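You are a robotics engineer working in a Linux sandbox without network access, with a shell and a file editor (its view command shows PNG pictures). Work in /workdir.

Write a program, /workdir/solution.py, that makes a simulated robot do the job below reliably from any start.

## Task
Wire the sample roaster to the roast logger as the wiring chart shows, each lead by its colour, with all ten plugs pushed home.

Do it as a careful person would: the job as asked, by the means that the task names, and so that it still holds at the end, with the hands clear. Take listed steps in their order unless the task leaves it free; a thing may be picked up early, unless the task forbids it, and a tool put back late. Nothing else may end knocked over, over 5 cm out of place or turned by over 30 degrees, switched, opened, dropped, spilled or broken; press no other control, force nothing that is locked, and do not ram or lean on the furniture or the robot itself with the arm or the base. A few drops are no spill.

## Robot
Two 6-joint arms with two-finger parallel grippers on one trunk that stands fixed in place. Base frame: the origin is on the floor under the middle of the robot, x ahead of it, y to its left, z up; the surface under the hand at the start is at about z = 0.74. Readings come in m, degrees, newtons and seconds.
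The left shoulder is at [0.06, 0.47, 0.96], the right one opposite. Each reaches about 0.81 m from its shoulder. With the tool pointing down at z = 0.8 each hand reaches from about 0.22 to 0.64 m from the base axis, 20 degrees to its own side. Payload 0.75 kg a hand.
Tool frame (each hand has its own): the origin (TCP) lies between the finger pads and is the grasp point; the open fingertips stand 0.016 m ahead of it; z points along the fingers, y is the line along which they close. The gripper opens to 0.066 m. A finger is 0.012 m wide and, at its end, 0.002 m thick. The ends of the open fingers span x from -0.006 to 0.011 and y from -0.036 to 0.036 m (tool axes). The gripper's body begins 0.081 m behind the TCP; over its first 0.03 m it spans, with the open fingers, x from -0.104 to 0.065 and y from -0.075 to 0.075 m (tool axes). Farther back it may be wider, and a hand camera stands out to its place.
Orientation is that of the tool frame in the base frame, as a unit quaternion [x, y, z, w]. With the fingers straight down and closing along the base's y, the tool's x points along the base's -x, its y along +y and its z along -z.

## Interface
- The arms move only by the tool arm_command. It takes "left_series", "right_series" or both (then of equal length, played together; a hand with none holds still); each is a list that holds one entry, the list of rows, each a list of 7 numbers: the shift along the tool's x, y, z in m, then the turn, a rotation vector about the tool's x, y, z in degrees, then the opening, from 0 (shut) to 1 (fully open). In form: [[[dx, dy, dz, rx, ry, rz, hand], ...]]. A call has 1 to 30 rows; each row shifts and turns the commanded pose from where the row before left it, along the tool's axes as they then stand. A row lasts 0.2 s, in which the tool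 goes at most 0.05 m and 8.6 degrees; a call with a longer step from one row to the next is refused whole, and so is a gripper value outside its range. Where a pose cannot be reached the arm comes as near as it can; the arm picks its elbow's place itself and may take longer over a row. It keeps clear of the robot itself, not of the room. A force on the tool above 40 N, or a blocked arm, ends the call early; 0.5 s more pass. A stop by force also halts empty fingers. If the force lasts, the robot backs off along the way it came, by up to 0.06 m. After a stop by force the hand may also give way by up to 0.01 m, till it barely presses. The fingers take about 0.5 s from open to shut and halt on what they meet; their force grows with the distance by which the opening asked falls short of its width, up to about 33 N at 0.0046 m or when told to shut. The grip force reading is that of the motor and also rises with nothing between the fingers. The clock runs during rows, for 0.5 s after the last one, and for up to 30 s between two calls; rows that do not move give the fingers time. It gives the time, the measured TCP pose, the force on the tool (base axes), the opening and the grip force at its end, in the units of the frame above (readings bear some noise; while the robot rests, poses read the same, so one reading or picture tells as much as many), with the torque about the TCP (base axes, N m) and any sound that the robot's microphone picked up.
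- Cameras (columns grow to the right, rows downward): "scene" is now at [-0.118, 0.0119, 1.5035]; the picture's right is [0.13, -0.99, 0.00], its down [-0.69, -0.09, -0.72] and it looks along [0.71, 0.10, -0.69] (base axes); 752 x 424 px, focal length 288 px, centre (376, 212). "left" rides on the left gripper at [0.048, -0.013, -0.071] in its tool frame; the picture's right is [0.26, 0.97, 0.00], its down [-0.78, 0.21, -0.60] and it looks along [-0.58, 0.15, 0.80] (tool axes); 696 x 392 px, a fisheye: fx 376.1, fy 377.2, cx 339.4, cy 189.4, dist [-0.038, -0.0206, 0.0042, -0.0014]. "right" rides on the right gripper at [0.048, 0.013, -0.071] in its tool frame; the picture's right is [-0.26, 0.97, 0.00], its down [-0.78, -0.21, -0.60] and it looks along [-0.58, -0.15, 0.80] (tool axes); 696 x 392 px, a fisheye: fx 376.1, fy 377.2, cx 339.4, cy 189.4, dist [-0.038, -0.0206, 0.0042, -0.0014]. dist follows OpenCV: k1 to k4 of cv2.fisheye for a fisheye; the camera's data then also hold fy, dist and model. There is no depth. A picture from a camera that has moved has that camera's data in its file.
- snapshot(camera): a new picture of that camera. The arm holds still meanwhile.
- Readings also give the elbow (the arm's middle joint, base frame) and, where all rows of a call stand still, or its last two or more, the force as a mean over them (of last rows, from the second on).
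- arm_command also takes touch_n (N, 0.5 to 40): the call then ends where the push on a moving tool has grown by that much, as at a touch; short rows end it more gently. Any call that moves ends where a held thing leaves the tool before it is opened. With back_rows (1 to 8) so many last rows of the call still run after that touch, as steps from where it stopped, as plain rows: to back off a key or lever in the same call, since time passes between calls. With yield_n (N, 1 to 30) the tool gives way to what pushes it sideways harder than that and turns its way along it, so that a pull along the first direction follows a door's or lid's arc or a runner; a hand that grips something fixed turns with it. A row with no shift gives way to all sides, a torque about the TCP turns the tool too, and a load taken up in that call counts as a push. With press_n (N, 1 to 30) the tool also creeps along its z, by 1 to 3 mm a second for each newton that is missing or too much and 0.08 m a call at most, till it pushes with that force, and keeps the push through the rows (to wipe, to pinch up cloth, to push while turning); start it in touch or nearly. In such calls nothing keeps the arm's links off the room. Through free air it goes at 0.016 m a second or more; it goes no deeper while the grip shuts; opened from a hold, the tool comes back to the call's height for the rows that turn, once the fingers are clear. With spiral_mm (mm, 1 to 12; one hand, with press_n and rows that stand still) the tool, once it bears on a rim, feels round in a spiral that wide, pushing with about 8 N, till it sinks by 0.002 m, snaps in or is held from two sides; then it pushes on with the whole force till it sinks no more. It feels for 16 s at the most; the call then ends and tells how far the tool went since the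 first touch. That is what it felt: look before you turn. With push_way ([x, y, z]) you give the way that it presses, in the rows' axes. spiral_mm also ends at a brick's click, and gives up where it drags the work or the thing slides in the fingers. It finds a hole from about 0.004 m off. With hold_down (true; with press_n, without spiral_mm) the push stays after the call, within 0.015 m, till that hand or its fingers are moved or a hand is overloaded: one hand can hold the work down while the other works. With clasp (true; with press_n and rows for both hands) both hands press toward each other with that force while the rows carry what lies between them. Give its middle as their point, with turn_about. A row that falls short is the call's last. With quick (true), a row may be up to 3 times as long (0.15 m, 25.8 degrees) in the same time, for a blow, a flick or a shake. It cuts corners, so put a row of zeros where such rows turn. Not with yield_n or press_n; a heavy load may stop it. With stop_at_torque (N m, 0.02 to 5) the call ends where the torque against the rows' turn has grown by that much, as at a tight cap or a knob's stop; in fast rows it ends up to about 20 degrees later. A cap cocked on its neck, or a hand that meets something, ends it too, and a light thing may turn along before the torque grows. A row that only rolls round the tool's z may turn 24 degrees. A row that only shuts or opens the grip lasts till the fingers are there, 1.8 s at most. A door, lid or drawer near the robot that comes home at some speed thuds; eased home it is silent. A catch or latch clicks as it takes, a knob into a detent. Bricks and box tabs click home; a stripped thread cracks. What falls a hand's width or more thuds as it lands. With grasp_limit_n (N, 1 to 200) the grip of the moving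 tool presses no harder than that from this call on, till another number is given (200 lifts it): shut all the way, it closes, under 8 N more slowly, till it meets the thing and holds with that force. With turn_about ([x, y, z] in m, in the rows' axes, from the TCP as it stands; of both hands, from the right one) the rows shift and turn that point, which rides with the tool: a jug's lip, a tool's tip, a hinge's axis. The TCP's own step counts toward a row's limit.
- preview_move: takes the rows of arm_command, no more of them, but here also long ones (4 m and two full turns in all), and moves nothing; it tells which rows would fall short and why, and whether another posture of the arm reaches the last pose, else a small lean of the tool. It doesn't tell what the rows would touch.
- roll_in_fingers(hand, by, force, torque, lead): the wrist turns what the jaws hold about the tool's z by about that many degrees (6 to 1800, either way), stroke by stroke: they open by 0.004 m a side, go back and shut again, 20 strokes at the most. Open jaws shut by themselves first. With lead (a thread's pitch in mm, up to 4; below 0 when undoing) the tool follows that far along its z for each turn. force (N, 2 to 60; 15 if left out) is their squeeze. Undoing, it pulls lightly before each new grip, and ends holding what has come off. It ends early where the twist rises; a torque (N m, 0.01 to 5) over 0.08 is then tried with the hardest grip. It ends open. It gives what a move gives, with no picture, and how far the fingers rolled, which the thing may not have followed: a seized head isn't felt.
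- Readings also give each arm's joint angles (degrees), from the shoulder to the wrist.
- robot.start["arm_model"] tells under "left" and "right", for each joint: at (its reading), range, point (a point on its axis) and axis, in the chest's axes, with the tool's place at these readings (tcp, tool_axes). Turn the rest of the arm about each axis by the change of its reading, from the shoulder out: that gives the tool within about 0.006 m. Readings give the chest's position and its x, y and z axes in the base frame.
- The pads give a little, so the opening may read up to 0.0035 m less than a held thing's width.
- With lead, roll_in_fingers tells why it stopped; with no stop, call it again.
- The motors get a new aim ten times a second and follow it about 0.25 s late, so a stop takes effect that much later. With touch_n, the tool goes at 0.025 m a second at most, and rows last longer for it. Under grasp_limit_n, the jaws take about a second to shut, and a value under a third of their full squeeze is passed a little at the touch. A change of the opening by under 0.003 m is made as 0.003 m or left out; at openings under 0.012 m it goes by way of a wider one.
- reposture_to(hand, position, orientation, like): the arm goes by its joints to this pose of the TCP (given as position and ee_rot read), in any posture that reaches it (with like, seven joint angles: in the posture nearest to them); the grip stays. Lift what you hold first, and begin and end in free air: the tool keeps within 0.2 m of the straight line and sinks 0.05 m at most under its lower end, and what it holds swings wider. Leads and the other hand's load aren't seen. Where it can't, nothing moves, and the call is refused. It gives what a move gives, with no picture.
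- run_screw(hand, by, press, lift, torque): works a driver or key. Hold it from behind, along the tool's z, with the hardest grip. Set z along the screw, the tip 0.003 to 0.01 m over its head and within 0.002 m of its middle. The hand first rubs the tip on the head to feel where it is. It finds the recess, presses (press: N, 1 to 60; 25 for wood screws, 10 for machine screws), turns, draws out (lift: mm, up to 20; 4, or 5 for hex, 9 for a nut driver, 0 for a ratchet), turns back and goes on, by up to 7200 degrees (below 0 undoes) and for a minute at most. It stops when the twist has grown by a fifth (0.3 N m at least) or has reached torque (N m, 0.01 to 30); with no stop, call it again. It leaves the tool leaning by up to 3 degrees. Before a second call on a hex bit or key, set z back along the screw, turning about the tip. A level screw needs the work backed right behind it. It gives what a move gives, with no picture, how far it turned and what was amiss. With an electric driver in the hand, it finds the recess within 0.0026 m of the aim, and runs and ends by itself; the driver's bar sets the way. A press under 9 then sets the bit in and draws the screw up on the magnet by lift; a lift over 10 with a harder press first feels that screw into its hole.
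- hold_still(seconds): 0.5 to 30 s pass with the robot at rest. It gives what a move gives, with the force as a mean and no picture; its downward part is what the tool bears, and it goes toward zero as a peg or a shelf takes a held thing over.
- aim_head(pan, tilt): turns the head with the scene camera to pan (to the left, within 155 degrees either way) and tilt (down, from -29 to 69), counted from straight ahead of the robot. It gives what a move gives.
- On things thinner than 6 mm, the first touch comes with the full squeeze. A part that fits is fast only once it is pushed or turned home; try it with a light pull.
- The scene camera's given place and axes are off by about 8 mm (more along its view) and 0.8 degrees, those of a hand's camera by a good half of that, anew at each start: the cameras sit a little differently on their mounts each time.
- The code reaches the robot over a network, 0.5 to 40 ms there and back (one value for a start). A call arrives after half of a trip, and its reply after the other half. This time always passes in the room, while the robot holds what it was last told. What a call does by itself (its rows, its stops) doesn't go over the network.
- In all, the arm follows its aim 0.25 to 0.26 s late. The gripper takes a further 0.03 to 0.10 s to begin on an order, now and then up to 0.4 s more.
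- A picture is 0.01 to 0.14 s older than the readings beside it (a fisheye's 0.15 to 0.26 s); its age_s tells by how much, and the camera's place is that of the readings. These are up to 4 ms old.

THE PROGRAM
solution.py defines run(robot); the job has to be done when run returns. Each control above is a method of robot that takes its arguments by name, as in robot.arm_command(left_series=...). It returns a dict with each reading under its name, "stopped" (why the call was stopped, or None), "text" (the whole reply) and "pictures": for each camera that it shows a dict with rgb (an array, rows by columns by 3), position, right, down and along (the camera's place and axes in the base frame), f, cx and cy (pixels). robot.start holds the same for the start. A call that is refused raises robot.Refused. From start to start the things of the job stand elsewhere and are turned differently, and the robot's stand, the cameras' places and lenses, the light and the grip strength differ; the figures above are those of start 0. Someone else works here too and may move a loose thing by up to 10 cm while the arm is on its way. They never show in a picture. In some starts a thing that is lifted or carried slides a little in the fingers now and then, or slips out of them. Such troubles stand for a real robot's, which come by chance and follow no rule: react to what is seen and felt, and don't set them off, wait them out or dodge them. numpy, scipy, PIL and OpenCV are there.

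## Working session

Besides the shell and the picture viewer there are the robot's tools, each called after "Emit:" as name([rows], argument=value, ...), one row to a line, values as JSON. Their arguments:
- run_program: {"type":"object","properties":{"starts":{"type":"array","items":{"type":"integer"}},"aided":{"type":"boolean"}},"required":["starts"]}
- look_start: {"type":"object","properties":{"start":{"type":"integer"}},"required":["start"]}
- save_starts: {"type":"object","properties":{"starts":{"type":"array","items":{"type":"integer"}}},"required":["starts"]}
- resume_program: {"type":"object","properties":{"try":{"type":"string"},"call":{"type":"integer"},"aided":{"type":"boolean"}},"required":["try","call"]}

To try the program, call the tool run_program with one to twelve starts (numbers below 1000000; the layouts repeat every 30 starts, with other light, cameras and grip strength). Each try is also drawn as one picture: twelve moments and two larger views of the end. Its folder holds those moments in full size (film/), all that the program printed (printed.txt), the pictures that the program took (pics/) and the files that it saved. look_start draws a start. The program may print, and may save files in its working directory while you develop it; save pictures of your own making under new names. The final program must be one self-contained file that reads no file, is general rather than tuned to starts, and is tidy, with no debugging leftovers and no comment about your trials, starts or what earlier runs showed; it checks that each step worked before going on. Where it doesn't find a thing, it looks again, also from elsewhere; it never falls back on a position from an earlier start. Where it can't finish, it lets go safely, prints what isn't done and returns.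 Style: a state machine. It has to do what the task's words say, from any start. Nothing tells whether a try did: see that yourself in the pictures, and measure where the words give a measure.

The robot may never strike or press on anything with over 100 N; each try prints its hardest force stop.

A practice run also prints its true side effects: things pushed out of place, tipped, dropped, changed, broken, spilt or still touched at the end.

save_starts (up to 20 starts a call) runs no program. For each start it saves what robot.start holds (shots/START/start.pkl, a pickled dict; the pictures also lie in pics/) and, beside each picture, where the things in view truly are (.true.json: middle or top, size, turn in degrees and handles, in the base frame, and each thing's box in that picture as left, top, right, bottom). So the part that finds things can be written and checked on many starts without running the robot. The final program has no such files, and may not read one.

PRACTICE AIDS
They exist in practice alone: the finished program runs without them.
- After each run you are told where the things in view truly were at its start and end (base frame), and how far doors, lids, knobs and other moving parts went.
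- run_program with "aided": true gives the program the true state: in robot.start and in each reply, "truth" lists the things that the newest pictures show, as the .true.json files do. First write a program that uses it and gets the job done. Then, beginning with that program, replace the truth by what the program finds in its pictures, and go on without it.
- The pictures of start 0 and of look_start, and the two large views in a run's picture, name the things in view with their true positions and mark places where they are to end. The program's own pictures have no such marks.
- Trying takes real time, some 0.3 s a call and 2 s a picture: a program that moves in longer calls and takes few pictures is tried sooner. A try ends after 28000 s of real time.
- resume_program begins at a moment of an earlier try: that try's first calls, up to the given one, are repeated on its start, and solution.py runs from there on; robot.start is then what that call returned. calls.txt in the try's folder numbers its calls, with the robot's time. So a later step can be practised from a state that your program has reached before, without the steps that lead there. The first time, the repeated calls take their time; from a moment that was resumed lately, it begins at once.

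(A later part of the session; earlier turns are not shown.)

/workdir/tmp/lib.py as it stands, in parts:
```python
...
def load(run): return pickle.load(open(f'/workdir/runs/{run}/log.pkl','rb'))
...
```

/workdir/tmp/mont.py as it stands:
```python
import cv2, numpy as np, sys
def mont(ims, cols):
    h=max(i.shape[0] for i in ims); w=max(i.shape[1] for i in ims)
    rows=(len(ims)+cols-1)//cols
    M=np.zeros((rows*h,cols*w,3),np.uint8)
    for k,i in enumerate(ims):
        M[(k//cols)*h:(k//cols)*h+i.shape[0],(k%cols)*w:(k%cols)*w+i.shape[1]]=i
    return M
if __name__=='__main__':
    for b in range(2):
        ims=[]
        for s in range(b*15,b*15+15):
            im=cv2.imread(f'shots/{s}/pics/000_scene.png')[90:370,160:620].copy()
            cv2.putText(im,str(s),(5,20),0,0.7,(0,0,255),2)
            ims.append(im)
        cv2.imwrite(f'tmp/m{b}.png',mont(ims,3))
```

```bash
cd /workdir && ls && wc -l src/*.py tmp/dev.py tmp/lib.py && cat src/p1_base.py src/p2_arm.py
```

```text
build.sh
pics
runs
shots
solution.py
src
start0
tmp
  131 src/p1_base.py
  176 src/p2_arm.py
  107 src/p3_sight.py
  184 src/p4_things.py
   46 src/p5_calib.py
   30 tmp/dev.py
   22 tmp/lib.py
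  696 total
"""Wire the sample roaster to the roast logger as the wiring chart shows."""

import itertools
from dataclasses import dataclass, field

import cv2
import numpy as np
from scipy import ndimage
from scipy.optimize import least_squares
from scipy.spatial.transform import Rotation

MM = 1e-3
DEG = np.pi / 180
UP = np.array([0.0, 0.0, 1.0])
TABLE_Z = 0.74


# ---------------------------------------------------------------- geometry

def turn(vector):
    """Rotation matrix of a rotation vector in radians."""
    return cv2.Rodrigues(np.array(vector, float))[0]


def turn_vector(matrix):
    return Rotation.from_matrix(matrix).as_rotvec()


def unit(v):
    return v / np.maximum(np.linalg.norm(v, axis=-1, keepdims=True), 1e-12)


def orthonormal(matrix):
    u, _, vt = np.linalg.svd(matrix)
    return u @ vt


def wrap(angle):
    return (angle + np.pi) % (2 * np.pi) - np.pi


class Pose:
    """A rigid frame: axes R (columns) and origin p."""

    def __init__(self, R=None, p=(0, 0, 0)):
        self.R = np.eye(3) if R is None else R
        self.p = np.array(p, float)

    def __matmul__(self, other):
        return Pose(self.R @ other.R, self(other.p))

    def __call__(self, points):
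        return np.asarray(points) @ self.R.T + self.p

    def inv(self):
        return Pose(self.R.T, -self.R.T @ self.p)

    def shifted(self, shift):
        return Pose(self.R, self.p + shift)

    def toward(self, other, part):
        return Pose(turn(part * turn_vector(other.R @ self.R.T)) @ self.R, self.p + part * (other.p - self.p))

    def gap(self, other):
        """Distance and angle to another pose."""
        return np.linalg.norm(other.p - self.p), np.linalg.norm(turn_vector(other.R @ self.R.T))

    @property
    def yaw(self):
        return np.arctan2(self.R[1, 0], self.R[0, 0])


def level(p, yaw=0.0):
    return Pose(turn(UP * yaw), p)


def hand_axes(yaw, tilt, lean=0.0):
    """Fingers down, swung forward by tilt along the heading yaw and leant about that heading."""
    return turn(UP * yaw) @ turn([lean, 0, 0]) @ turn([0, -tilt, 0]) @ np.diag([-1.0, 1.0, -1.0])


def sample(image, pixels, outside=0.0):
    pixels = pixels.astype(np.float32)
    return cv2.remap(image, pixels[..., 0], pixels[..., 1], cv2.INTER_LINEAR,
                     borderMode=cv2.BORDER_CONSTANT, borderValue=(outside,) * 4)


class Picture:
    """A camera picture with its lens model and the camera's stated pose."""

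    def __init__(self, data):
        self.rgb = np.asarray(data["rgb"], np.float32)
        self.pose = Pose(orthonormal(np.array([data["right"], data["down"], data["along"]], float).T),
                         data["position"])
        self.focal = np.array([data["f"], data.get("fy", data["f"])])
        self.centre = np.array([data["cx"], data["cy"]])
        self.dist = data.get("dist")

    def _stretch(self, angle):
        k, a = self.dist, angle * angle
        return 1 + a * (k[0] + a * (k[1] + a * (k[2] + a * k[3])))

    def pixels(self, points):
        """Pixels of points given in the camera's frame."""
        if self.dist is None:
            return points[..., :2] / points[..., 2:] * self.focal + self.centre
        radius = np.maximum(np.linalg.norm(points[..., :2], axis=-1, keepdims=True), 1e-12)
        angle = np.arctan2(radius, points[..., 2:])
        return points[..., :2] / radius * angle * self._stretch(np.minimum(angle, 1.3)) * self.focal + self.centre

    def project(self, eye, points):
        return self.pixels((np.asarray(points) - eye.p) @ eye.R)

    def rays(self, pixels):
        flat = (np.asarray(pixels, float) - self.centre) / self.focal
        if self.dist is None:
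            return unit(np.concatenate([flat, np.ones_like(flat[..., :1])], -1))
        angle = radius = np.linalg.norm(flat, axis=-1, keepdims=True)
        for _ in range(8):
            angle = radius / self._stretch(np.minimum(angle, 1.3))
        return np.concatenate([unit(flat) * np.sin(angle), np.cos(angle)], -1)

    def on_level(self, eye, pixels, height):
        rays = self.rays(pixels) @ eye.R.T
        return eye.p + rays * (height - eye.p[2]) / rays[..., 2:]

    def holds(self, pixels, margin=2):
        size = np.array(self.rgb.shape[1::-1])
        return np.all((pixels > margin) & (pixels < size - 1 - margin), axis=-1)


# ---------------------------------------------------------------- arms

JOINTS = [0, 1, 3, 4, 5, 6]
DEAD_BAND = np.array([0.15, 0.85, 0.45, 0.25, 0.28, 0.22]) * DEG
FULL_OPENING = 0.066


class Trouble(Exception):
    """A step did not come off."""


class Chain:
    """Kinematics of one arm, as its motors read it."""

    def __init__(self, model, chest):
        self.at = np.radians(model["at"])[JOINTS]
        self.limits = np.radians(model["range"])[JOINTS]
        self.points = chest(np.array(model["point"])[JOINTS])
        self.axes = unit(np.array(model["axis"])[JOINTS]) @ chest.R.T
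        self.tcp = chest @ Pose(orthonormal(np.array(model["tool_axes"]).T), model["tcp"])

    def _links(self, q):
        R, p, axes, points = np.eye(3), np.zeros(3), [], []
        for axis, point, angle in zip(self.axes, self.points, q - self.at):
            axes.append(R @ axis)
            points.append(R @ point + p)
            R = R @ turn(axis * angle)
            p = points[-1] - R @ point
        return Pose(R, p) @ self.tcp, np.array(axes), np.array(points)

    def forward(self, q):
        return self._links(q)[0]

    def jacobian(self, q):
        pose, axes, points = self._links(q)
        return pose, np.vstack([np.cross(axes, pose.p - points).T, axes.T])

    def inverse(self, goal, q):
        """Joint angles near q for a pose, or None."""
        for _ in range(30):
            pose, J = self.jacobian(q)
            error = np.r_[goal.p - pose.p, turn_vector(goal.R @ pose.R.T)]
            if np.abs(error).max() < 2e-5:
                return q
            step = np.linalg.solve(J.T @ J + 1e-6 * np.eye(6), J.T @ error)
            q = q + step * min(1, 0.4 / np.abs(step).max())
        return None


class Arm:
    """Moves the true fingers: corrects the joints' zero errors and takes up their friction."""

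    def __init__(self, robot, side):
        self.robot, self.side = robot, side
        self.sign = 1 if side == "left" else -1
        start = robot.start
        self.chain = Chain(start["arm_model"][side], Pose(np.array(start["chest axes"]).T, start["chest position"]))
        self.opening = FULL_OPENING
        self.read(start)
        self.aim = self.q.copy()
        self.slack = np.zeros(6)
        self.zero = np.zeros(6)
        self.stated_mount = self.chain.forward(self.q).inv() @ Picture(start["pictures"][side]).pose
        self.mount = self.stated_mount
        self.eye_in_hand = self.stated_mount

    def read(self, reply):
        self.reply = reply
        rough = np.radians(reply[self.side + "_joint angles"])[JOINTS]
        pose = Pose(Rotation.from_quat(reply[self.side + "_ee_rot"]).as_matrix(), reply[self.side + "_position"])
        fine = self.chain.inverse(pose, rough)
        self.q = fine if fine is not None and np.abs(fine - rough).max() < DEG else rough
        self.width = reply[self.side + "_grip_width"]
        self.force = np.array(reply[self.side + "_wrist_force"])

    def eye(self, q=None):
        return self.chain.forward((self.q if q is None else q) + self.zero) @ self.mount

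    def hand(self, q=None):
        return self.eye(q) @ self.eye_in_hand.inv()

    def solve(self, hand, near=None, margin=2.5 * DEG):
        """Motor angles that put the fingers at a pose, or None."""
        near = self.q if near is None else near
        q = self.chain.inverse(hand @ self.eye_in_hand @ self.mount.inv(), near + self.zero)
        if q is None:
            return None
        q = q - self.zero
        inside = np.all((q > self.chain.limits[:, 0] + margin) & (q < self.chain.limits[:, 1] - margin))
        return q if inside else None

    def plan(self, poses, start=None, step=0.03, swing=7 * DEG):
        """Joint path along straight lines through the poses, or None."""
        q = self.q if start is None else start
        here, path = self.hand(q), []
        for goal in poses:
            distance, angle = here.gap(goal)
            count = int(max(1, np.ceil(distance / step), np.ceil(angle / swing)))
            for k in range(1, count + 1):
                nxt = self.solve(here.toward(goal, k / count), q, margin=2 * DEG)
                if nxt is None or np.abs(nxt - q).max() > 35 * DEG:
                    return None
                q = nxt
                path.append(q)
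            here = goal
        return path

    def _rows(self, aims):
        rows, here = [], self.chain.forward(self.aim)
        for aim in aims:
            goal = self.chain.forward(aim)
            distance, angle = here.gap(goal)
            count = int(max(1, np.ceil(distance / 0.048), np.ceil(angle / (8.4 * DEG))))
            for nxt in [here.toward(goal, k / count) for k in range(1, count + 1)]:
                step = here.inv() @ nxt
                rows.append([*step.p, *turn_vector(step.R) / DEG])
                here = nxt
        return rows

    def send(self, rows, **options):
        grip = self.opening / FULL_OPENING
        rows = [[float(v) for v in row] + [grip] for row in rows]
        for k in range(0, len(rows), 30):
            self.read(self.robot.arm_command(**{self.side + "_series": [rows[k:k + 30]]}, **options))
            if self.reply["stopped"]:
                break
        return self.reply["stopped"]

    def command(self, aims, rest=1, **options):
        """Give the motors these aims in turn; returns why the call was stopped, if it was."""
        before, lead = self.q, self.aim - self.slack
        stopped = self.send(self._rows(aims) + [np.zeros(6)] * rest, **options)
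        self.aim = aims[-1]
        self.slack = np.clip(self.aim - lead - (self.q - before), -DEAD_BAND, DEAD_BAND)
        if stopped or "short by" in self.reply["text"]:
            self.resync()
        return stopped

    def resync(self):
        self.aim, self.slack = self.q.copy(), np.zeros(6)

    def follow(self, path, **options):
        """Run along a joint path, leading each joint by its friction."""
        bias, slack, last, aims = self.aim - self.slack - self.q, self.slack, self.q, []
        for q in path:
            moves = np.abs(q - last) > 0.07 * DEG
            slack = np.where(moves, np.sign(q - last) * DEAD_BAND, slack)
            last = np.where(moves, q, last)
            aims.append(last + slack + bias)
        return self.command(aims, **options)

    def go(self, *poses, step=0.03, rest=1):
        path = self.plan(poses, step=step)
        if path is None:
            raise Trouble(f"the {self.side} arm has no way there")
        stopped = self.follow(path, rest=rest)
        if stopped:
            raise Trouble(f"the {self.side} arm was stopped: {stopped}")

    def settle(self, pose, within=0.7 * MM, tries=5):
        """Small corrections until the fingers are at the pose; returns the distance left."""
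        for _ in range(tries):
            distance, angle = self.hand().gap(pose)
            if distance < within and angle < DEG:
                break
            self.go(pose, step=0.01, rest=0)
        return self.hand().gap(pose)[0]

    def set_opening(self, opening, rest=4):
        self.opening = opening
        return self.send([np.zeros(6)] * rest)

    def look(self):
        return Picture(self.robot.snapshot(camera=self.side)["pictures"][self.side])
```

```bash
cd /workdir && cat src/p3_sight.py src/p4_things.py
```

```text
# ---------------------------------------------------------------- colours and outlines

# Colours as multiples of the bench's grey.
SHADES = {"yellow": (2.3, 2.0, 0.7), "green": (0.77, 1.55, 1.03), "red": (2.0, 0.78, 0.72),
          "blue": (0.75, 1.2, 2.0), "white": (2.2, 2.2, 2.2), "roaster": (0.32, 0.63, 0.57)}


def chroma(rgb):
    return rgb @ np.array([1, np.exp(2j * np.pi / 3), np.exp(-2j * np.pi / 3)], np.complex64)


def tint(rgb, grey, colour):
    """How strongly pixels show a colour: about 1 at full, 0 on the bench."""
    ceiling = 250 / grey.max()
    balanced, shade = np.minimum(rgb / grey, ceiling), np.array(SHADES[colour])
    clipped = np.minimum(shade, ceiling)
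    if colour == "white":
        shown = (balanced.min(-1) - 1 - np.maximum(np.abs(chroma(balanced)) - 0.35, 0)) / (clipped[0] - 1)
    else:
        hue = chroma(shade) / abs(chroma(shade)) + chroma(clipped) / abs(chroma(clipped))
        part = chroma(balanced) * abs(hue) / hue / abs(chroma(clipped))
        shown = np.maximum(part.real - 2.5 * np.maximum(np.abs(part.imag) - 0.17 * part.real, 0), 0)
    return shown.astype(np.float32)


def rounded_box(half, radius):
    quarter = np.linspace(0, np.pi / 2, 4)
    corner = np.array([[np.sin(a), np.cos(a) * np.cos(b), np.cos(a) * np.sin(b)] for a in quarter for b in quarter])
    corner = np.array(half) - radius + radius * corner
    return np.concatenate([corner * signs for signs in itertools.product((-1, 1), repeat=3)])


def rod(*rings):
    """A round body along x, given by (x, radius) pairs."""
    angles = np.arange(36) * np.pi / 18
    return np.array([[x, radius * np.cos(a), radius * np.sin(a)] for x, radius in rings for a in angles])


def hull(pixels):
    return cv2.convexHull(pixels.astype(np.float32))


def depth_inside(polygon, pixels):
    return np.array([cv2.pointPolygonTest(polygon, (float(u), float(v)), True) for u, v in pixels])


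def outline(picture, eye, body, spacing=2.5):
    """Points of a convex body on its outline in the picture, with the outward normals there."""
    pixels = picture.project(eye, body)
    order = cv2.convexHull(pixels.astype(np.float32), returnPoints=False)[:, 0]
    order = np.r_[order, order[0]]
    sides = np.diff(pixels[order], axis=0)
    run = np.r_[0, np.cumsum(np.linalg.norm(sides, axis=1))]
    at = np.arange(0, run[-1], max(spacing, run[-1] / 200))
    points = np.stack([np.interp(at, run, column) for column in body[order].T], 1)
    normals = unit(sides[np.searchsorted(run, at, "right") - 1] @ [[0, -1], [1, 0]])
    outward = np.sum(normals * (picture.project(eye, points) - pixels.mean(0)), 1)
    return points, normals * np.sign(outward)[:, None]


def falling_edges(field, pixels, normals, reach):
    """Along each normal: the offset and the size of the field's steepest fall."""
    steps = np.arange(-reach - 2, reach + 2.1, 0.5)
    values = sample(field, pixels[:, None] + steps[:, None] * normals[:, None], np.nan)
    fall = np.nan_to_num(values[:, :-4] - values[:, 4:], nan=-1.0)
    fall = ndimage.gaussian_filter1d(fall, 1.0, axis=1)
    best = np.clip((fall * (1 - 0.3 * (steps[2:-2] / reach) ** 2)).argmax(1), 1, fall.shape[1] - 2)
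    before, peak, after = (fall[np.arange(len(best)), best + k] for k in (-1, 0, 1))
    fine = np.clip(0.5 * (before - after) / np.minimum(before - 2 * peak + after, -1e-6), -1, 1)
    return steps[best + 2] + 0.5 * fine, peak


def fit_outline(picture, field, bodies, eye_of, spread, reaches, covers=(), least=0.08):
    """Fit the view of convex bodies to a field that is high inside them.

    eye_of(x) is the camera's pose in the bodies' frame, spread the prior spread of x, covers the
    outlines of whatever hides them. Returns x and the share of the outline that was found.
    """
    x, share = np.zeros(len(spread)), 0.0
    for reach in reaches:
        eye, parts = eye_of(x), []
        hulls = [hull(picture.project(eye, body)) for body in bodies]
        for k, body in enumerate(bodies):
            points, normals = outline(picture, eye, body)
            pixels = picture.project(eye, points)
            free = picture.holds(pixels, 4)
            for polygon in [*covers, *hulls[:k], *hulls[k + 1:]]:
                free &= depth_inside(polygon, pixels + normals) < -1.5
            parts.append((points[free], pixels[free], normals[free]))
        points, pixels, normals = map(np.concatenate, zip(*parts))
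        if len(points) < 12:
            return x, 0.0
        offsets, falls = falling_edges(field, pixels, normals, reach)
        weights = np.clip(falls / least - 0.5, 0, 1)
        found = pixels + offsets[:, None] * normals
        scale = max(reach / 4, 0.6)

        def misses(x):
            return np.sum((picture.project(eye_of(x), points) - found) * normals, 1)

        for _ in range(4):
            miss = misses(x)
            J = np.stack([(misses(x + 1e-5 * step) - miss) / 1e-5 for step in np.eye(len(x))], 1)
            w = weights / (1 + (miss / scale) ** 2) / (3 * scale) ** 2
            x = x - np.linalg.solve(J.T @ (J * w[:, None]) + np.diag(spread ** -2.0), J.T @ (w * miss) + x / spread ** 2)
        share = np.mean((weights > 0.5) & (np.abs(misses(x)) < 1.2))
    return x, share
# ---------------------------------------------------------------- the things of the job

SOCKETS = {"roaster": ("BEAN", "AIR", "INLET", "FAN", "DRUM"), "logger": ("T1", "T2", "T3", "M1", "M2")}
COLOURS = ("yellow", "green", "white", "blue", "red")
PIN_LENGTH = {"yellow": 14 * MM, "green": 14 * MM, "white": 14 * MM, "blue": 10 * MM, "red": 10 * MM}

# A device's frame is at its middle socket with x into the face; a plug's is in its body with x along the pin.
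SOCKET_Z = TABLE_Z + 42 * MM
SOCKET_PLACES = np.array([[0, y * MM, 0] for y in (100, 50, 0, -50, -100)])
DISC_RADIUS = 9 * MM
FACE_HALF_WIDTH = 132.5 * MM
PLUG_Z = TABLE_Z + 7 * MM
PLUG_NOSE = 14 * MM
PLUG = [rounded_box([PLUG_NOSE, 7 * MM, 7 * MM], 2.9 * MM), rod((-PLUG_NOSE, 4.05 * MM), (-24.5 * MM, 2.7 * MM))]
CORD_STUB = rod((-24 * MM, 2.1 * MM), (-42 * MM, 2.1 * MM))


def grid(xs, ys, zs):
    return np.squeeze(np.stack(np.meshgrid(xs, ys, zs, indexing="ij"), -1))


def bench_grey(picture, eye, points):
    pixels = picture.project(eye, points)
    return np.median(sample(picture.rgb, pixels)[picture.holds(pixels)], axis=0) + 1


def peaks(score, apart, least):
    """Indices of the local maxima above least, the highest first."""
    tops = np.argwhere((score == cv2.dilate(score, np.ones((apart, apart), np.uint8))) & (score > least))
    kept = []
    for top in sorted(map(tuple, tops), key=lambda top: -score[top]):
        if all(np.hypot(*np.subtract(top, other)) > apart / 2 for other in kept):
            kept.append(top)
    return kept


def face_tint(rgb, grey, device):
    """1 where pixels have the colour of a device's front."""
    shown = tint(rgb, grey, "white") if device == "logger" else tint(rgb, grey, device) * (rgb[..., 0] < 0.8 * grey[0])
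    return np.clip(2.5 * shown, 0, 1).astype(np.float32)


def find_devices(picture):
    """Rough frames of the roaster and the logger from their fronts' lower edges, or None."""
    cell = 3 * MM
    points = grid(np.arange(0.3, 0.85, cell), np.arange(-0.7, 0.7, cell), TABLE_Z)
    top = sample(picture.rgb, picture.project(picture.pose, points))
    grey = bench_grey(picture, picture.pose, grid(np.arange(0.25, 0.5, 0.01), np.arange(-0.3, 0.3, 0.01), TABLE_Z))
    patch = grid(np.arange(-35, 36) * cell, np.arange(-60, 61) * cell, 0)
    devices, allowed = {}, True
    for name in SOCKETS:
        shown, best = face_tint(top, grey, name), (0.3, None)
        for yaw in np.arange(-20, 21) * DEG:
            deep, wide, _ = np.moveaxis(patch @ turn(UP * yaw), -1, 0)
            inside = (deep >= 0) & (deep < 50 * MM) & (np.abs(wide) < FACE_HALF_WIDTH)
            round_it = (deep > -20 * MM) & (deep < 25 * MM) & (np.abs(wide) < FACE_HALF_WIDTH + 20 * MM) & ~inside
            score = cv2.filter2D(shown, -1, inside / inside.sum() - round_it / round_it.sum()) * allowed
            if score.max() > best[0]:
                best = (score.max(), level([*points.reshape(-1, 3)[score.argmax(), :2], SOCKET_Z], yaw))
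        if best[1] is None:
            return None
        devices[name] = best[1]
        beside = np.abs(best[1].inv()(points))
        allowed = (beside[..., 0] < 0.1) & (beside[..., 1] > 2 * FACE_HALF_WIDTH) & (beside[..., 1] < 0.5)
    return devices


def spot_plugs(picture, eye, shown, points, cell):
    """Plugs lying on the bench among a grid of points: (score, frame), the likeliest first."""
    top = np.clip(1.4 * sample(shown, picture.project(eye, points)), 0, 1)
    size = int(round(6 * MM / cell)) * 2 + 1
    reach, shift = int(45 * MM / cell), int(6 * MM / cell)
    padded, found = np.pad(top, reach + shift), []
    for row, column in peaks(cv2.blur(top, (size, size)), int(30 * MM / cell) | 1, 0.45)[:6]:
        window = padded[row:row + 2 * (reach + shift) + 1, column:column + 2 * (reach + shift) + 1]
        middle, best = points[row, column], (0, None)
        for yaw in np.arange(0, 360, 5) * DEG:
            frame, masks = level([*middle[:2], PLUG_Z], yaw), []
            for body in (*PLUG, CORD_STUB):
                rays = frame(body) - eye.p
                flat = eye.p + rays * (middle[2] - eye.p[2]) / rays[:, 2:] - middle
                corners = np.round(hull(flat[:, 1::-1] / cell + reach) * 16).astype(np.int32)
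                masks.append(cv2.fillConvexPoly(np.zeros((2 * reach + 1,) * 2, np.uint8), corners, 1, shift=4) > 0)
            body, tail = masks[0], (masks[1] | masks[2]) & ~masks[0]
            rim = (cv2.dilate(body.astype(np.uint8), np.ones((size, size))) > 0) & ~body & ~tail
            kernel = 0.75 * body / body.sum() + 0.25 * tail / max(tail.sum(), 1) - rim / rim.sum()
            score = cv2.matchTemplate(window, kernel.astype(np.float32), cv2.TM_CCORR)
            if score.max() > best[0]:
                offset = (np.array(np.unravel_index(score.argmax(), score.shape)) - shift) * cell
                best = (float(score.max()), frame.shifted([*offset, 0]))
        if best[1] is not None:
            found.append(best)
    return sorted(found, key=lambda item: -item[0])


def disc_field(picture, device):
    """High on a socket's disc, low on the front round it."""
    red = np.log(cv2.GaussianBlur(picture.rgb[..., 0], (0, 0), 0.6) + 12)
    return red if device == "roaster" else -red


def spot_discs(picture, eye, device):
    """Socket discs in the plane of a device's front; eye is in the device's frame."""
    points = grid(0, np.arange(-0.2, 0.2, MM), np.arange(-0.1, 0.1, MM))
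    front = sample(disc_field(picture, device), picture.project(eye, points))
    score = np.zeros_like(front)
    for radius in DISC_RADIUS / MM * np.array([0.78, 0.88, 1, 1.13, 1.28]):
        steps = np.arange(-int(1.45 * radius), int(1.45 * radius) + 1)
        distance = np.hypot(steps[:, None], steps)
        ring = ((distance < steps[-1] + 0.3) & (distance > 0.45 * radius)).astype(np.float32)
        disc = np.clip(radius - distance + 0.5, 0, 1)
        disc = (disc - np.average(disc, weights=ring)) * ring
        spread = cv2.filter2D(front ** 2, -1, ring) - cv2.filter2D(front, -1, ring) ** 2 / ring.sum()
        match = cv2.filter2D(front, -1, disc / np.linalg.norm(disc))
        score = np.maximum(score, match / np.sqrt(np.maximum(spread, 0) + ring.sum() * 0.03 ** 2))
    return [points[top] for top in peaks(score.astype(np.float32), 21, 0.7)]


def fit_disc(picture, eye, device, place, covers=(), reaches=(6, 3, 2), spread=3 * MM):
    """The pixel of a disc's middle near a place, and the share of its rim that was found."""
    ray = unit(place - eye.p)
    across = np.linalg.svd(ray[None])[2]

    def eye_of(x):
        return eye.shifted(-place - x @ across)

    x, share = fit_outline(picture, disc_field(picture, device), [rod((0, DISC_RADIUS))], eye_of,
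                           np.array([5, 1, 1]) * spread, reaches, covers)
    return picture.project(eye_of(x), np.zeros(3)), share


def whole_row(discs):
    """Five of the discs that stand evenly in a row, from left to right, or None."""
    for first, last in itertools.permutations(discs, 2):
        if 0.15 < first[1] - last[1] < 0.27 and abs(first[2] - last[2]) < 0.04:
            gaps = np.linalg.norm(np.linspace(first, last, 5)[:, None] - np.array(discs), axis=-1)
            if gaps.min(1).max() < 7 * MM:
                return [discs[k] for k in gaps.argmin(1)]
    return None


def sight_sockets(picture, eye, device, doubt):
    """{index: pixel} of the sockets in view. With no bound for the eye's error, all five must show."""
    discs = spot_discs(picture, eye, device)
    if doubt is None:
        pairs = enumerate(whole_row(discs) or [])
    else:
        pairs = [(k, disc) for k, place in enumerate(SOCKET_PLACES) for disc in discs
                 if np.linalg.norm(disc - place) < doubt]
    fits = {k: fit_disc(picture, eye, device, disc) for k, disc in pairs}
    return {k: pixel for k, (pixel, share) in fits.items() if share > 0.7}


# ---------------------------------------------------------------- keeping clear

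def mirrored(*points):
    return np.array([[x, y * a, z] for x, y, z in points for a in (-1, 1)]) * MM


HAND_BODY = np.concatenate([
    mirrored(*[(x, y, z) for x in (-20, 20) for y in (15, 35, 55, 76) for z in (-81, -105)]),
    mirrored((64, 28, -72), (64, 0, -72), (45, 28, -70), (64, 28, -100)),
    mirrored(*[(x, y, z) for x, z in ((-75, -110), (-108, -104), (-108, -135), (-70, -150)) for y in (8, 25)]),
    mirrored(*[(x, 35, z) for x in (-35, 35) for z in (-130, -170, -215)])])
FINGER_BULK = mirrored((-6, 2, 16), (6, 2, 16), (-9, 10, -5), (10, 11, -5), (-14, 20, -28), (15, 20, -28),
                       (-19, 27, -50), (19, 27, -50), (-20, 27, -70), (20, 27, -70))
BLOCKS = {"platform": [((-300, -620, 0), (182, 620, 834))],
          "roaster": [((0, -134, -42), (220, 134, 44)), ((28, -75, 44), (220, 95, 300)),
                      ((110, -134, 44), (220, 0, 300))],
          "logger": [((0, -134, -42), (115, 134, 44)), ((115, -165, -42), (220, 165, 330))]}


def clearance(hand, opening, frames):
    """The least distance from the hand to the devices and the robot's platform."""
    fingers = FINGER_BULK + np.sign(FINGER_BULK) * [0, opening / 2, 0]
    points = hand(np.concatenate([HAND_BODY, fingers]))
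    least = points[:len(HAND_BODY), 2].min() - TABLE_Z
    for name, frame in {"platform": Pose(), **frames}.items():
        local = frame.inv()(points)
        for low, high in np.array(BLOCKS[name]) * MM:
            outside = np.maximum(low - local, local - high)
            gaps = np.linalg.norm(np.maximum(outside, 0), axis=1) + np.minimum(outside.max(1), 0)
            least = min(least, gaps.min())
    return least
```

```bash
cd /workdir && cat src/p5_calib.py tmp/dev.py tmp/lib.py tmp/view.py tmp/e8.py tmp/e4.py build.sh
```

```text
# ---------------------------------------------------------------- an arm's own errors

def finger(side, opening):
    """The last stretch of one finger as a convex body in the hand's frame."""
    corners = np.array([[-5.2, 0, 16], [5.2, 0, 16], [-8.1, 0, -8], [8.1, 0, -8], [-10, 10.5, -8], [10, 10.5, -8]])
    return (corners * MM + [0, opening / 2 + 0.55 * MM, 0]) * [1, side, 1]


class Calibration:
    """Fits an arm's joint zeros, its camera's mount and its device's place to sightings of the sockets."""

    SPREAD = np.r_[np.array([0.5, 0.5, 0.5, 2.5, 2.5, 2.5]) * DEG, [0.5 * DEG] * 3, [5 * MM] * 3,
                   20 * MM, 20 * MM, 0.3 * MM, 2 * DEG]

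    def __init__(self, arm, rough_device):
        self.arm, self.rough_device, self.device = arm, rough_device, rough_device
        self.rough_mount = arm.mount
        self.spread, self.x, self.views = self.SPREAD.copy(), np.zeros(len(self.SPREAD)), []

    def _unpack(self, x):
        mount = Pose(turn(x[6:9]) @ self.rough_mount.R, self.rough_mount.p + x[9:12])
        return x[:6], mount, level(self.rough_device.p + x[12:15], self.rough_device.yaw + x[15])

    def misses(self, x):
        zero, mount, device = self._unpack(x)
        return np.concatenate([(picture.project(self.arm.chain.forward(q + zero) @ mount, device(SOCKET_PLACES[list(seen)]))
                                - list(seen.values())).ravel() for picture, q, seen in self.views])

    def add(self, picture, seen):
        self.views.append((picture, self.arm.q, seen))
        self.solve()

    def solve(self):
        def residuals(scaled):
            misses = self.misses(scaled * self.spread) / 0.6
            return np.r_[misses / (1 + (misses / 3) ** 2) ** 0.25, scaled]

        self.x = least_squares(residuals, self.x / self.spread, method="lm").x * self.spread
        self.arm.zero, self.arm.mount, self.device = self._unpack(self.x)
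        self.arm.eye_in_hand = self.arm.mount


def viewpoint(arm, point, heading, tilt, lean, distance):
    """The hand's pose from which a point shows just below the fingertips."""
    axes = hand_axes(heading, tilt, lean)
    return Pose(axes, point - axes @ (arm.mount.p * [1, 0, 1] + distance * np.array([-0.36, 0, 0.93])))
import pickle
LOG=[]
class Spy:
    def __init__(s, robot):
        s.r=robot; s.start=robot.start; s.Refused=robot.Refused; s.last=robot.start; s.n=0; s.truth=robot.start.get('truth')
    def __getattr__(s, name):
        f=getattr(s.r,name)
        def g(**k):
            r=f(**k); s.n+=1
            if r.get('truth'): s.truth=r['truth']
            if 'time' in r: s.last=r
            if name=='snapshot':
                LOG.append(dict(n=s.n,cam=k['camera'],pic=r['pictures'][k['camera']],truth=r.get('truth'),read={a:b for a,b in s.last.items() if a not in('pictures','truth')}))
            return r
        return g
def dump(robot): pickle.dump(dict(log=LOG,start=robot.start),open('log.pkl','wb'))
np.set_printoptions(suppress=True, linewidth=170, precision=2)
def cal0(a):
    if a.side=='right':
        a.zero=np.array([0.399,0.457,0.152,-3.493,0.819,2.091])*DEG; r=[-0.05,-0.608,0.39]; t=[6.245,-1.237,-1.288]; f=[53.3,10.2,-73.4]
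    else:
        a.zero=np.array([0.491,-0.091,0.171,-2.667,1.825,-2.364])*DEG; r=[-0.29,0.175,0.416]; t=[-6.979,1.079,6.596]; f=[38.5,-14,-67]
    a.mount=Pose(turn(np.array(r)*DEG),np.array(t)*MM)@a.stated_mount
    a.eye_in_hand=Pose(a.mount.R,np.array(f)*MM)
def plugs(robot,c,near):
    T=[t for t in robot.truth if t['name']==c+' plug']
    return min(T,key=lambda t:np.linalg.norm(np.array(t['centre'])-near)) if T else None
def extra(a):
    x=[l for l in a.reply['text'].split('\n') if not l.startswith(('left_','right_','chest','head','time','right joints','left joints'))]
    if x: print('   TEXT',x)
import sys,pickle,glob,os
sys.path.insert(0,'/workdir/tmp')
for _f in sorted(glob.glob('/workdir/src/p*.py')): exec(open(_f).read())
from mont import mont
from plot import plot
np.set_printoptions(suppress=True, linewidth=170, precision=2)
def load(run): return pickle.load(open(f'/workdir/runs/{run}/log.pkl','rb'))
def bgr(x): return np.ascontiguousarray(np.clip(x,0,255).astype(np.uint8)[...,::-1]) if x.ndim==3 else cv2.cvtColor(np.clip(x,0,255).astype(np.uint8),cv2.COLOR_GRAY2BGR)
def save(im,n='a'): cv2.imwrite(f'/workdir/tmp/{n}.png',im)
S14=[1,3,5,8,10,13,16,19,22,24,27,29]
exec(open('/workdir/tmp/dev.py').read())
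class Fake:
    def __init__(s,D): s.start=D['start']
def draw(im,p,eye,bodies,sc,col=(0,0,255),sp=4):
    for b in bodies:
        P,N=outline(p,eye,b,sp)
        for u in p.project(eye,P):
            cv2.circle(im,tuple(np.round(((u+.5)*sc-.5)*16).astype(int).tolist()),12,col,-1,cv2.LINE_AA,4)
def big(p,sc,gamma=1): return cv2.resize(bgr(255*(p.rgb/255)**gamma),None,fx=sc,fy=sc,interpolation=cv2.INTER_CUBIC)
def around(im,u,sc,w,h,flip=True):
    c=cv2.getRectSubPix(im,(int(w*sc),int(h*sc)),(float(int(u[0]*sc)),float(int(u[1]*sc))))
    return np.ascontiguousarray(c[::-1,::-1]) if flip else c
import sys,pickle,cv2,numpy as np
sys.path.insert(0,'/workdir/tmp')
from mont import mont
L=pickle.load(open(sys.argv[1]+'/log.pkl','rb'))['log']
idx=[int(i) for i in sys.argv[2].split(',')]
crop=[int(v) for v in sys.argv[3].split(',')] if len(sys.argv)>3 else None
sc=float(sys.argv[4]) if len(sys.argv)>4 else 1
cols=int(sys.argv[5]) if len(sys.argv)>5 else 2
ims=[]
for i in idx:
    im=L[i]['pic']['rgb'][...,::-1]
    if L[i]['cam']!='scene': im=im[::-1,::-1]
    if crop: im=im[crop[1]:crop[3],crop[0]:crop[2]]
    im=cv2.resize(np.ascontiguousarray(im),None,fx=sc,fy=sc,interpolation=cv2.INTER_CUBIC)
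    cv2.putText(im,str(i),(5,20),0,0.7,(0,0,255),2); ims.append(im)
cv2.imwrite('/workdir/tmp/a.png',mont(ims,cols))
def run(robot):
    robot=Spy(robot)
    L,R=Arm(robot,'left'),Arm(robot,'right')
    park={L:Pose(hand_axes(0,0),[0.27,0.48,1.03]),R:Pose(hand_axes(0,0),[0.27,-0.45,1.03])}
    for a in (L,R): a.go(park[a])
    robot.aim_head(pan=3,tilt=50); dev=find_devices(Picture(robot.snapshot(camera='scene')['pictures']['scene']))
    for a,name in ((L,'roaster'),(R,'logger')):
        C=Calibration(a,dev[name]); s=a.sign; out=[]
        for y in (0,0.04,-0.04):
            a.go(C.device@viewpoint(a,np.array([0,y,0]),0,35*DEG,0,0.33),rest=2); p=a.look()
            seen=sight_sockets(p,C.device.inv()@a.eye(),name,None); out.append(len(seen))
            if len(seen)==5: C.add(p,seen); break
        else: print('no row'); a.go(park[a]); continue
        for y,h,t,l,d in ((0,0,32,20,.22),(0,0,12,0,.24),(-.03,-35,30,0,.2),(.06,0,32,0,.13),(-.06,0,32,25,.13),(.05,25,45,-15,.17),(.07,50,25,0,.2)):
            g=C.device@viewpoint(a,np.array([0,s*y,0]),s*h*DEG,t*DEG,-s*l*DEG,d)
            cl=clearance(g,0.066,{**dev,name:C.device})
            if cl<0.015 or a.plan([g]) is None: out.append(('skip',round(cl,3))); continue
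            a.go(g,rest=2); p=a.look()
            seen=sight_sockets(p,C.device.inv()@a.eye(),name,0.02); out.append(len(seen))
            if seen: C.add(p,seen)
        print(name,out,'rms %.2f'%C.misses(C.x).std(),a.zero/DEG,a.mount.p*1000,C.device.p*1000,'%.1f'%(C.device.yaw/DEG))
        a.go(park[a])
    dump(robot)
def cal0(a):
    if a.side=='right':
        a.zero=np.array([0.399,0.457,0.152,-3.493,0.819,2.091])*DEG; r=[-0.05,-0.608,0.39]; t=[6.245,-1.237,-1.288]; f=[53.3,10.2,-73.4]
    else:
        a.zero=np.array([0.491,-0.091,0.171,-2.667,1.825,-2.364])*DEG; r=[-0.29,0.175,0.416]; t=[-6.979,1.079,6.596]; f=[38.5,-14,-67]
    a.mount=Pose(turn(np.array(r)*DEG),np.array(t)*MM)@a.stated_mount
    a.eye_in_hand=Pose(a.mount.R,np.array(f)*MM)
def plugs(robot,c,near):
    T=[t for t in robot.truth if t['name']==c+' plug']
    return min(T,key=lambda t:np.linalg.norm(np.array(t['centre'])-near)) if T else None
def show(a,tag=''):
    h=a.hand(); t=plugs(a.robot,'yellow',h.p)
    print(tag,'n',a.robot.n,'t',a.reply['time'],'hand',h.p*1000,'F',a.force,'w',a.width,'aim-q',(a.aim-a.q)/DEG,a.reply['stopped'],t and (t['centre'],t['yaw'],t['tilt']))
def extra(a):
    print('   TEXT',[l for l in a.reply['text'].split('\n') if not l.startswith(('left_','right_','chest','head','time','right joints'))])
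def run(robot):
    robot=Spy(robot)
    L,R=Arm(robot,'left'),Arm(robot,'right'); cal0(L); cal0(R)
    L.go(Pose(hand_axes(0,0),[0.25,0.5,1.0]))
    a=R
    pl=level([0.326,-0.063,0.747],(-90-4)*DEG)
    grip=pl@Pose(hand_axes(0,30*DEG),[-0.008,0,0.0115])
    a.opening=0.026
    for h in (0.08,0.02,0.0):
        g=grip.shifted(UP*h)
        a.go(g,step=0.02 if h>0.05 else 0.006)
        a.settle(g,tries=2)
    a.set_opening(0,6); a.look(); show(a,'grip')
    inh=a.hand().inv()@pl
    a.go(grip.shifted(UP*0.05),step=0.01)
    sock=level([0.543-0.0063,-0.015-0.0079+0.05,0.7825],-0.29*DEG)
    at=lambda d: sock@Pose(turn([20*DEG,0,0]),[-0.027-d,0,0])@inh.inv()
    a.go(at(0.04).shifted(UP*0.02)); a.look(); show(a,'far')
    a.go(at(0.02),step=0.005); a.settle(at(0.02),tries=3); a.look(); show(a,'20')
    a.go(at(0.004),step=0.003); a.look(); show(a,'4'); print('err',(a.hand().p-at(0.004).p)*1000)
    way=a.chain.forward(a.q).R.T@(a.chain.forward(a.q).R@a.hand().R.T@sock.R[:,0])
    print('way',way)
    a.send([np.zeros(6)]*5,press_n=20,spiral_mm=4,push_way=[float(v) for v in way]); extra(a); a.look(); show(a,'spiral')
    a.send([np.zeros(6)]*3); extra(a); show(a,'rest')
    a.set_opening(0.022,5); extra(a); a.look(); show(a,'open')
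    a.resync()
    a.go(a.hand().shifted([-0.01,0,0.04]),step=0.005); a.look(); show(a,'up')
    robot.snapshot(camera='scene'); show(a,'scene')
    dump(robot)
#!/bin/bash
cd /workdir; for f in src/p*.py; do cat $f; echo; echo; done > solution.py; if [ -n "$1" ]; then cat tmp/dev.py tmp/$1.py >> solution.py; fi
```

```bash
cd /workdir && python3 -c "
import pickle
for s in (27,8):
    L=pickle.load(open(f'runs/015_start{s}/log.pkl','rb'))['log']; print([(l['cam'],l['n']) for l in L])
" && python3 tmp/view.py runs/015_start27 1,2,4,5
```

```text
[('scene', 4), ('left', 6), ('left', 8), ('left', 10), ('right', 13), ('right', 15), ('right', 17)]
[('scene', 4), ('left', 6), ('left', 8), ('left', 10), ('right', 13), ('right', 15), ('right', 17)]
```

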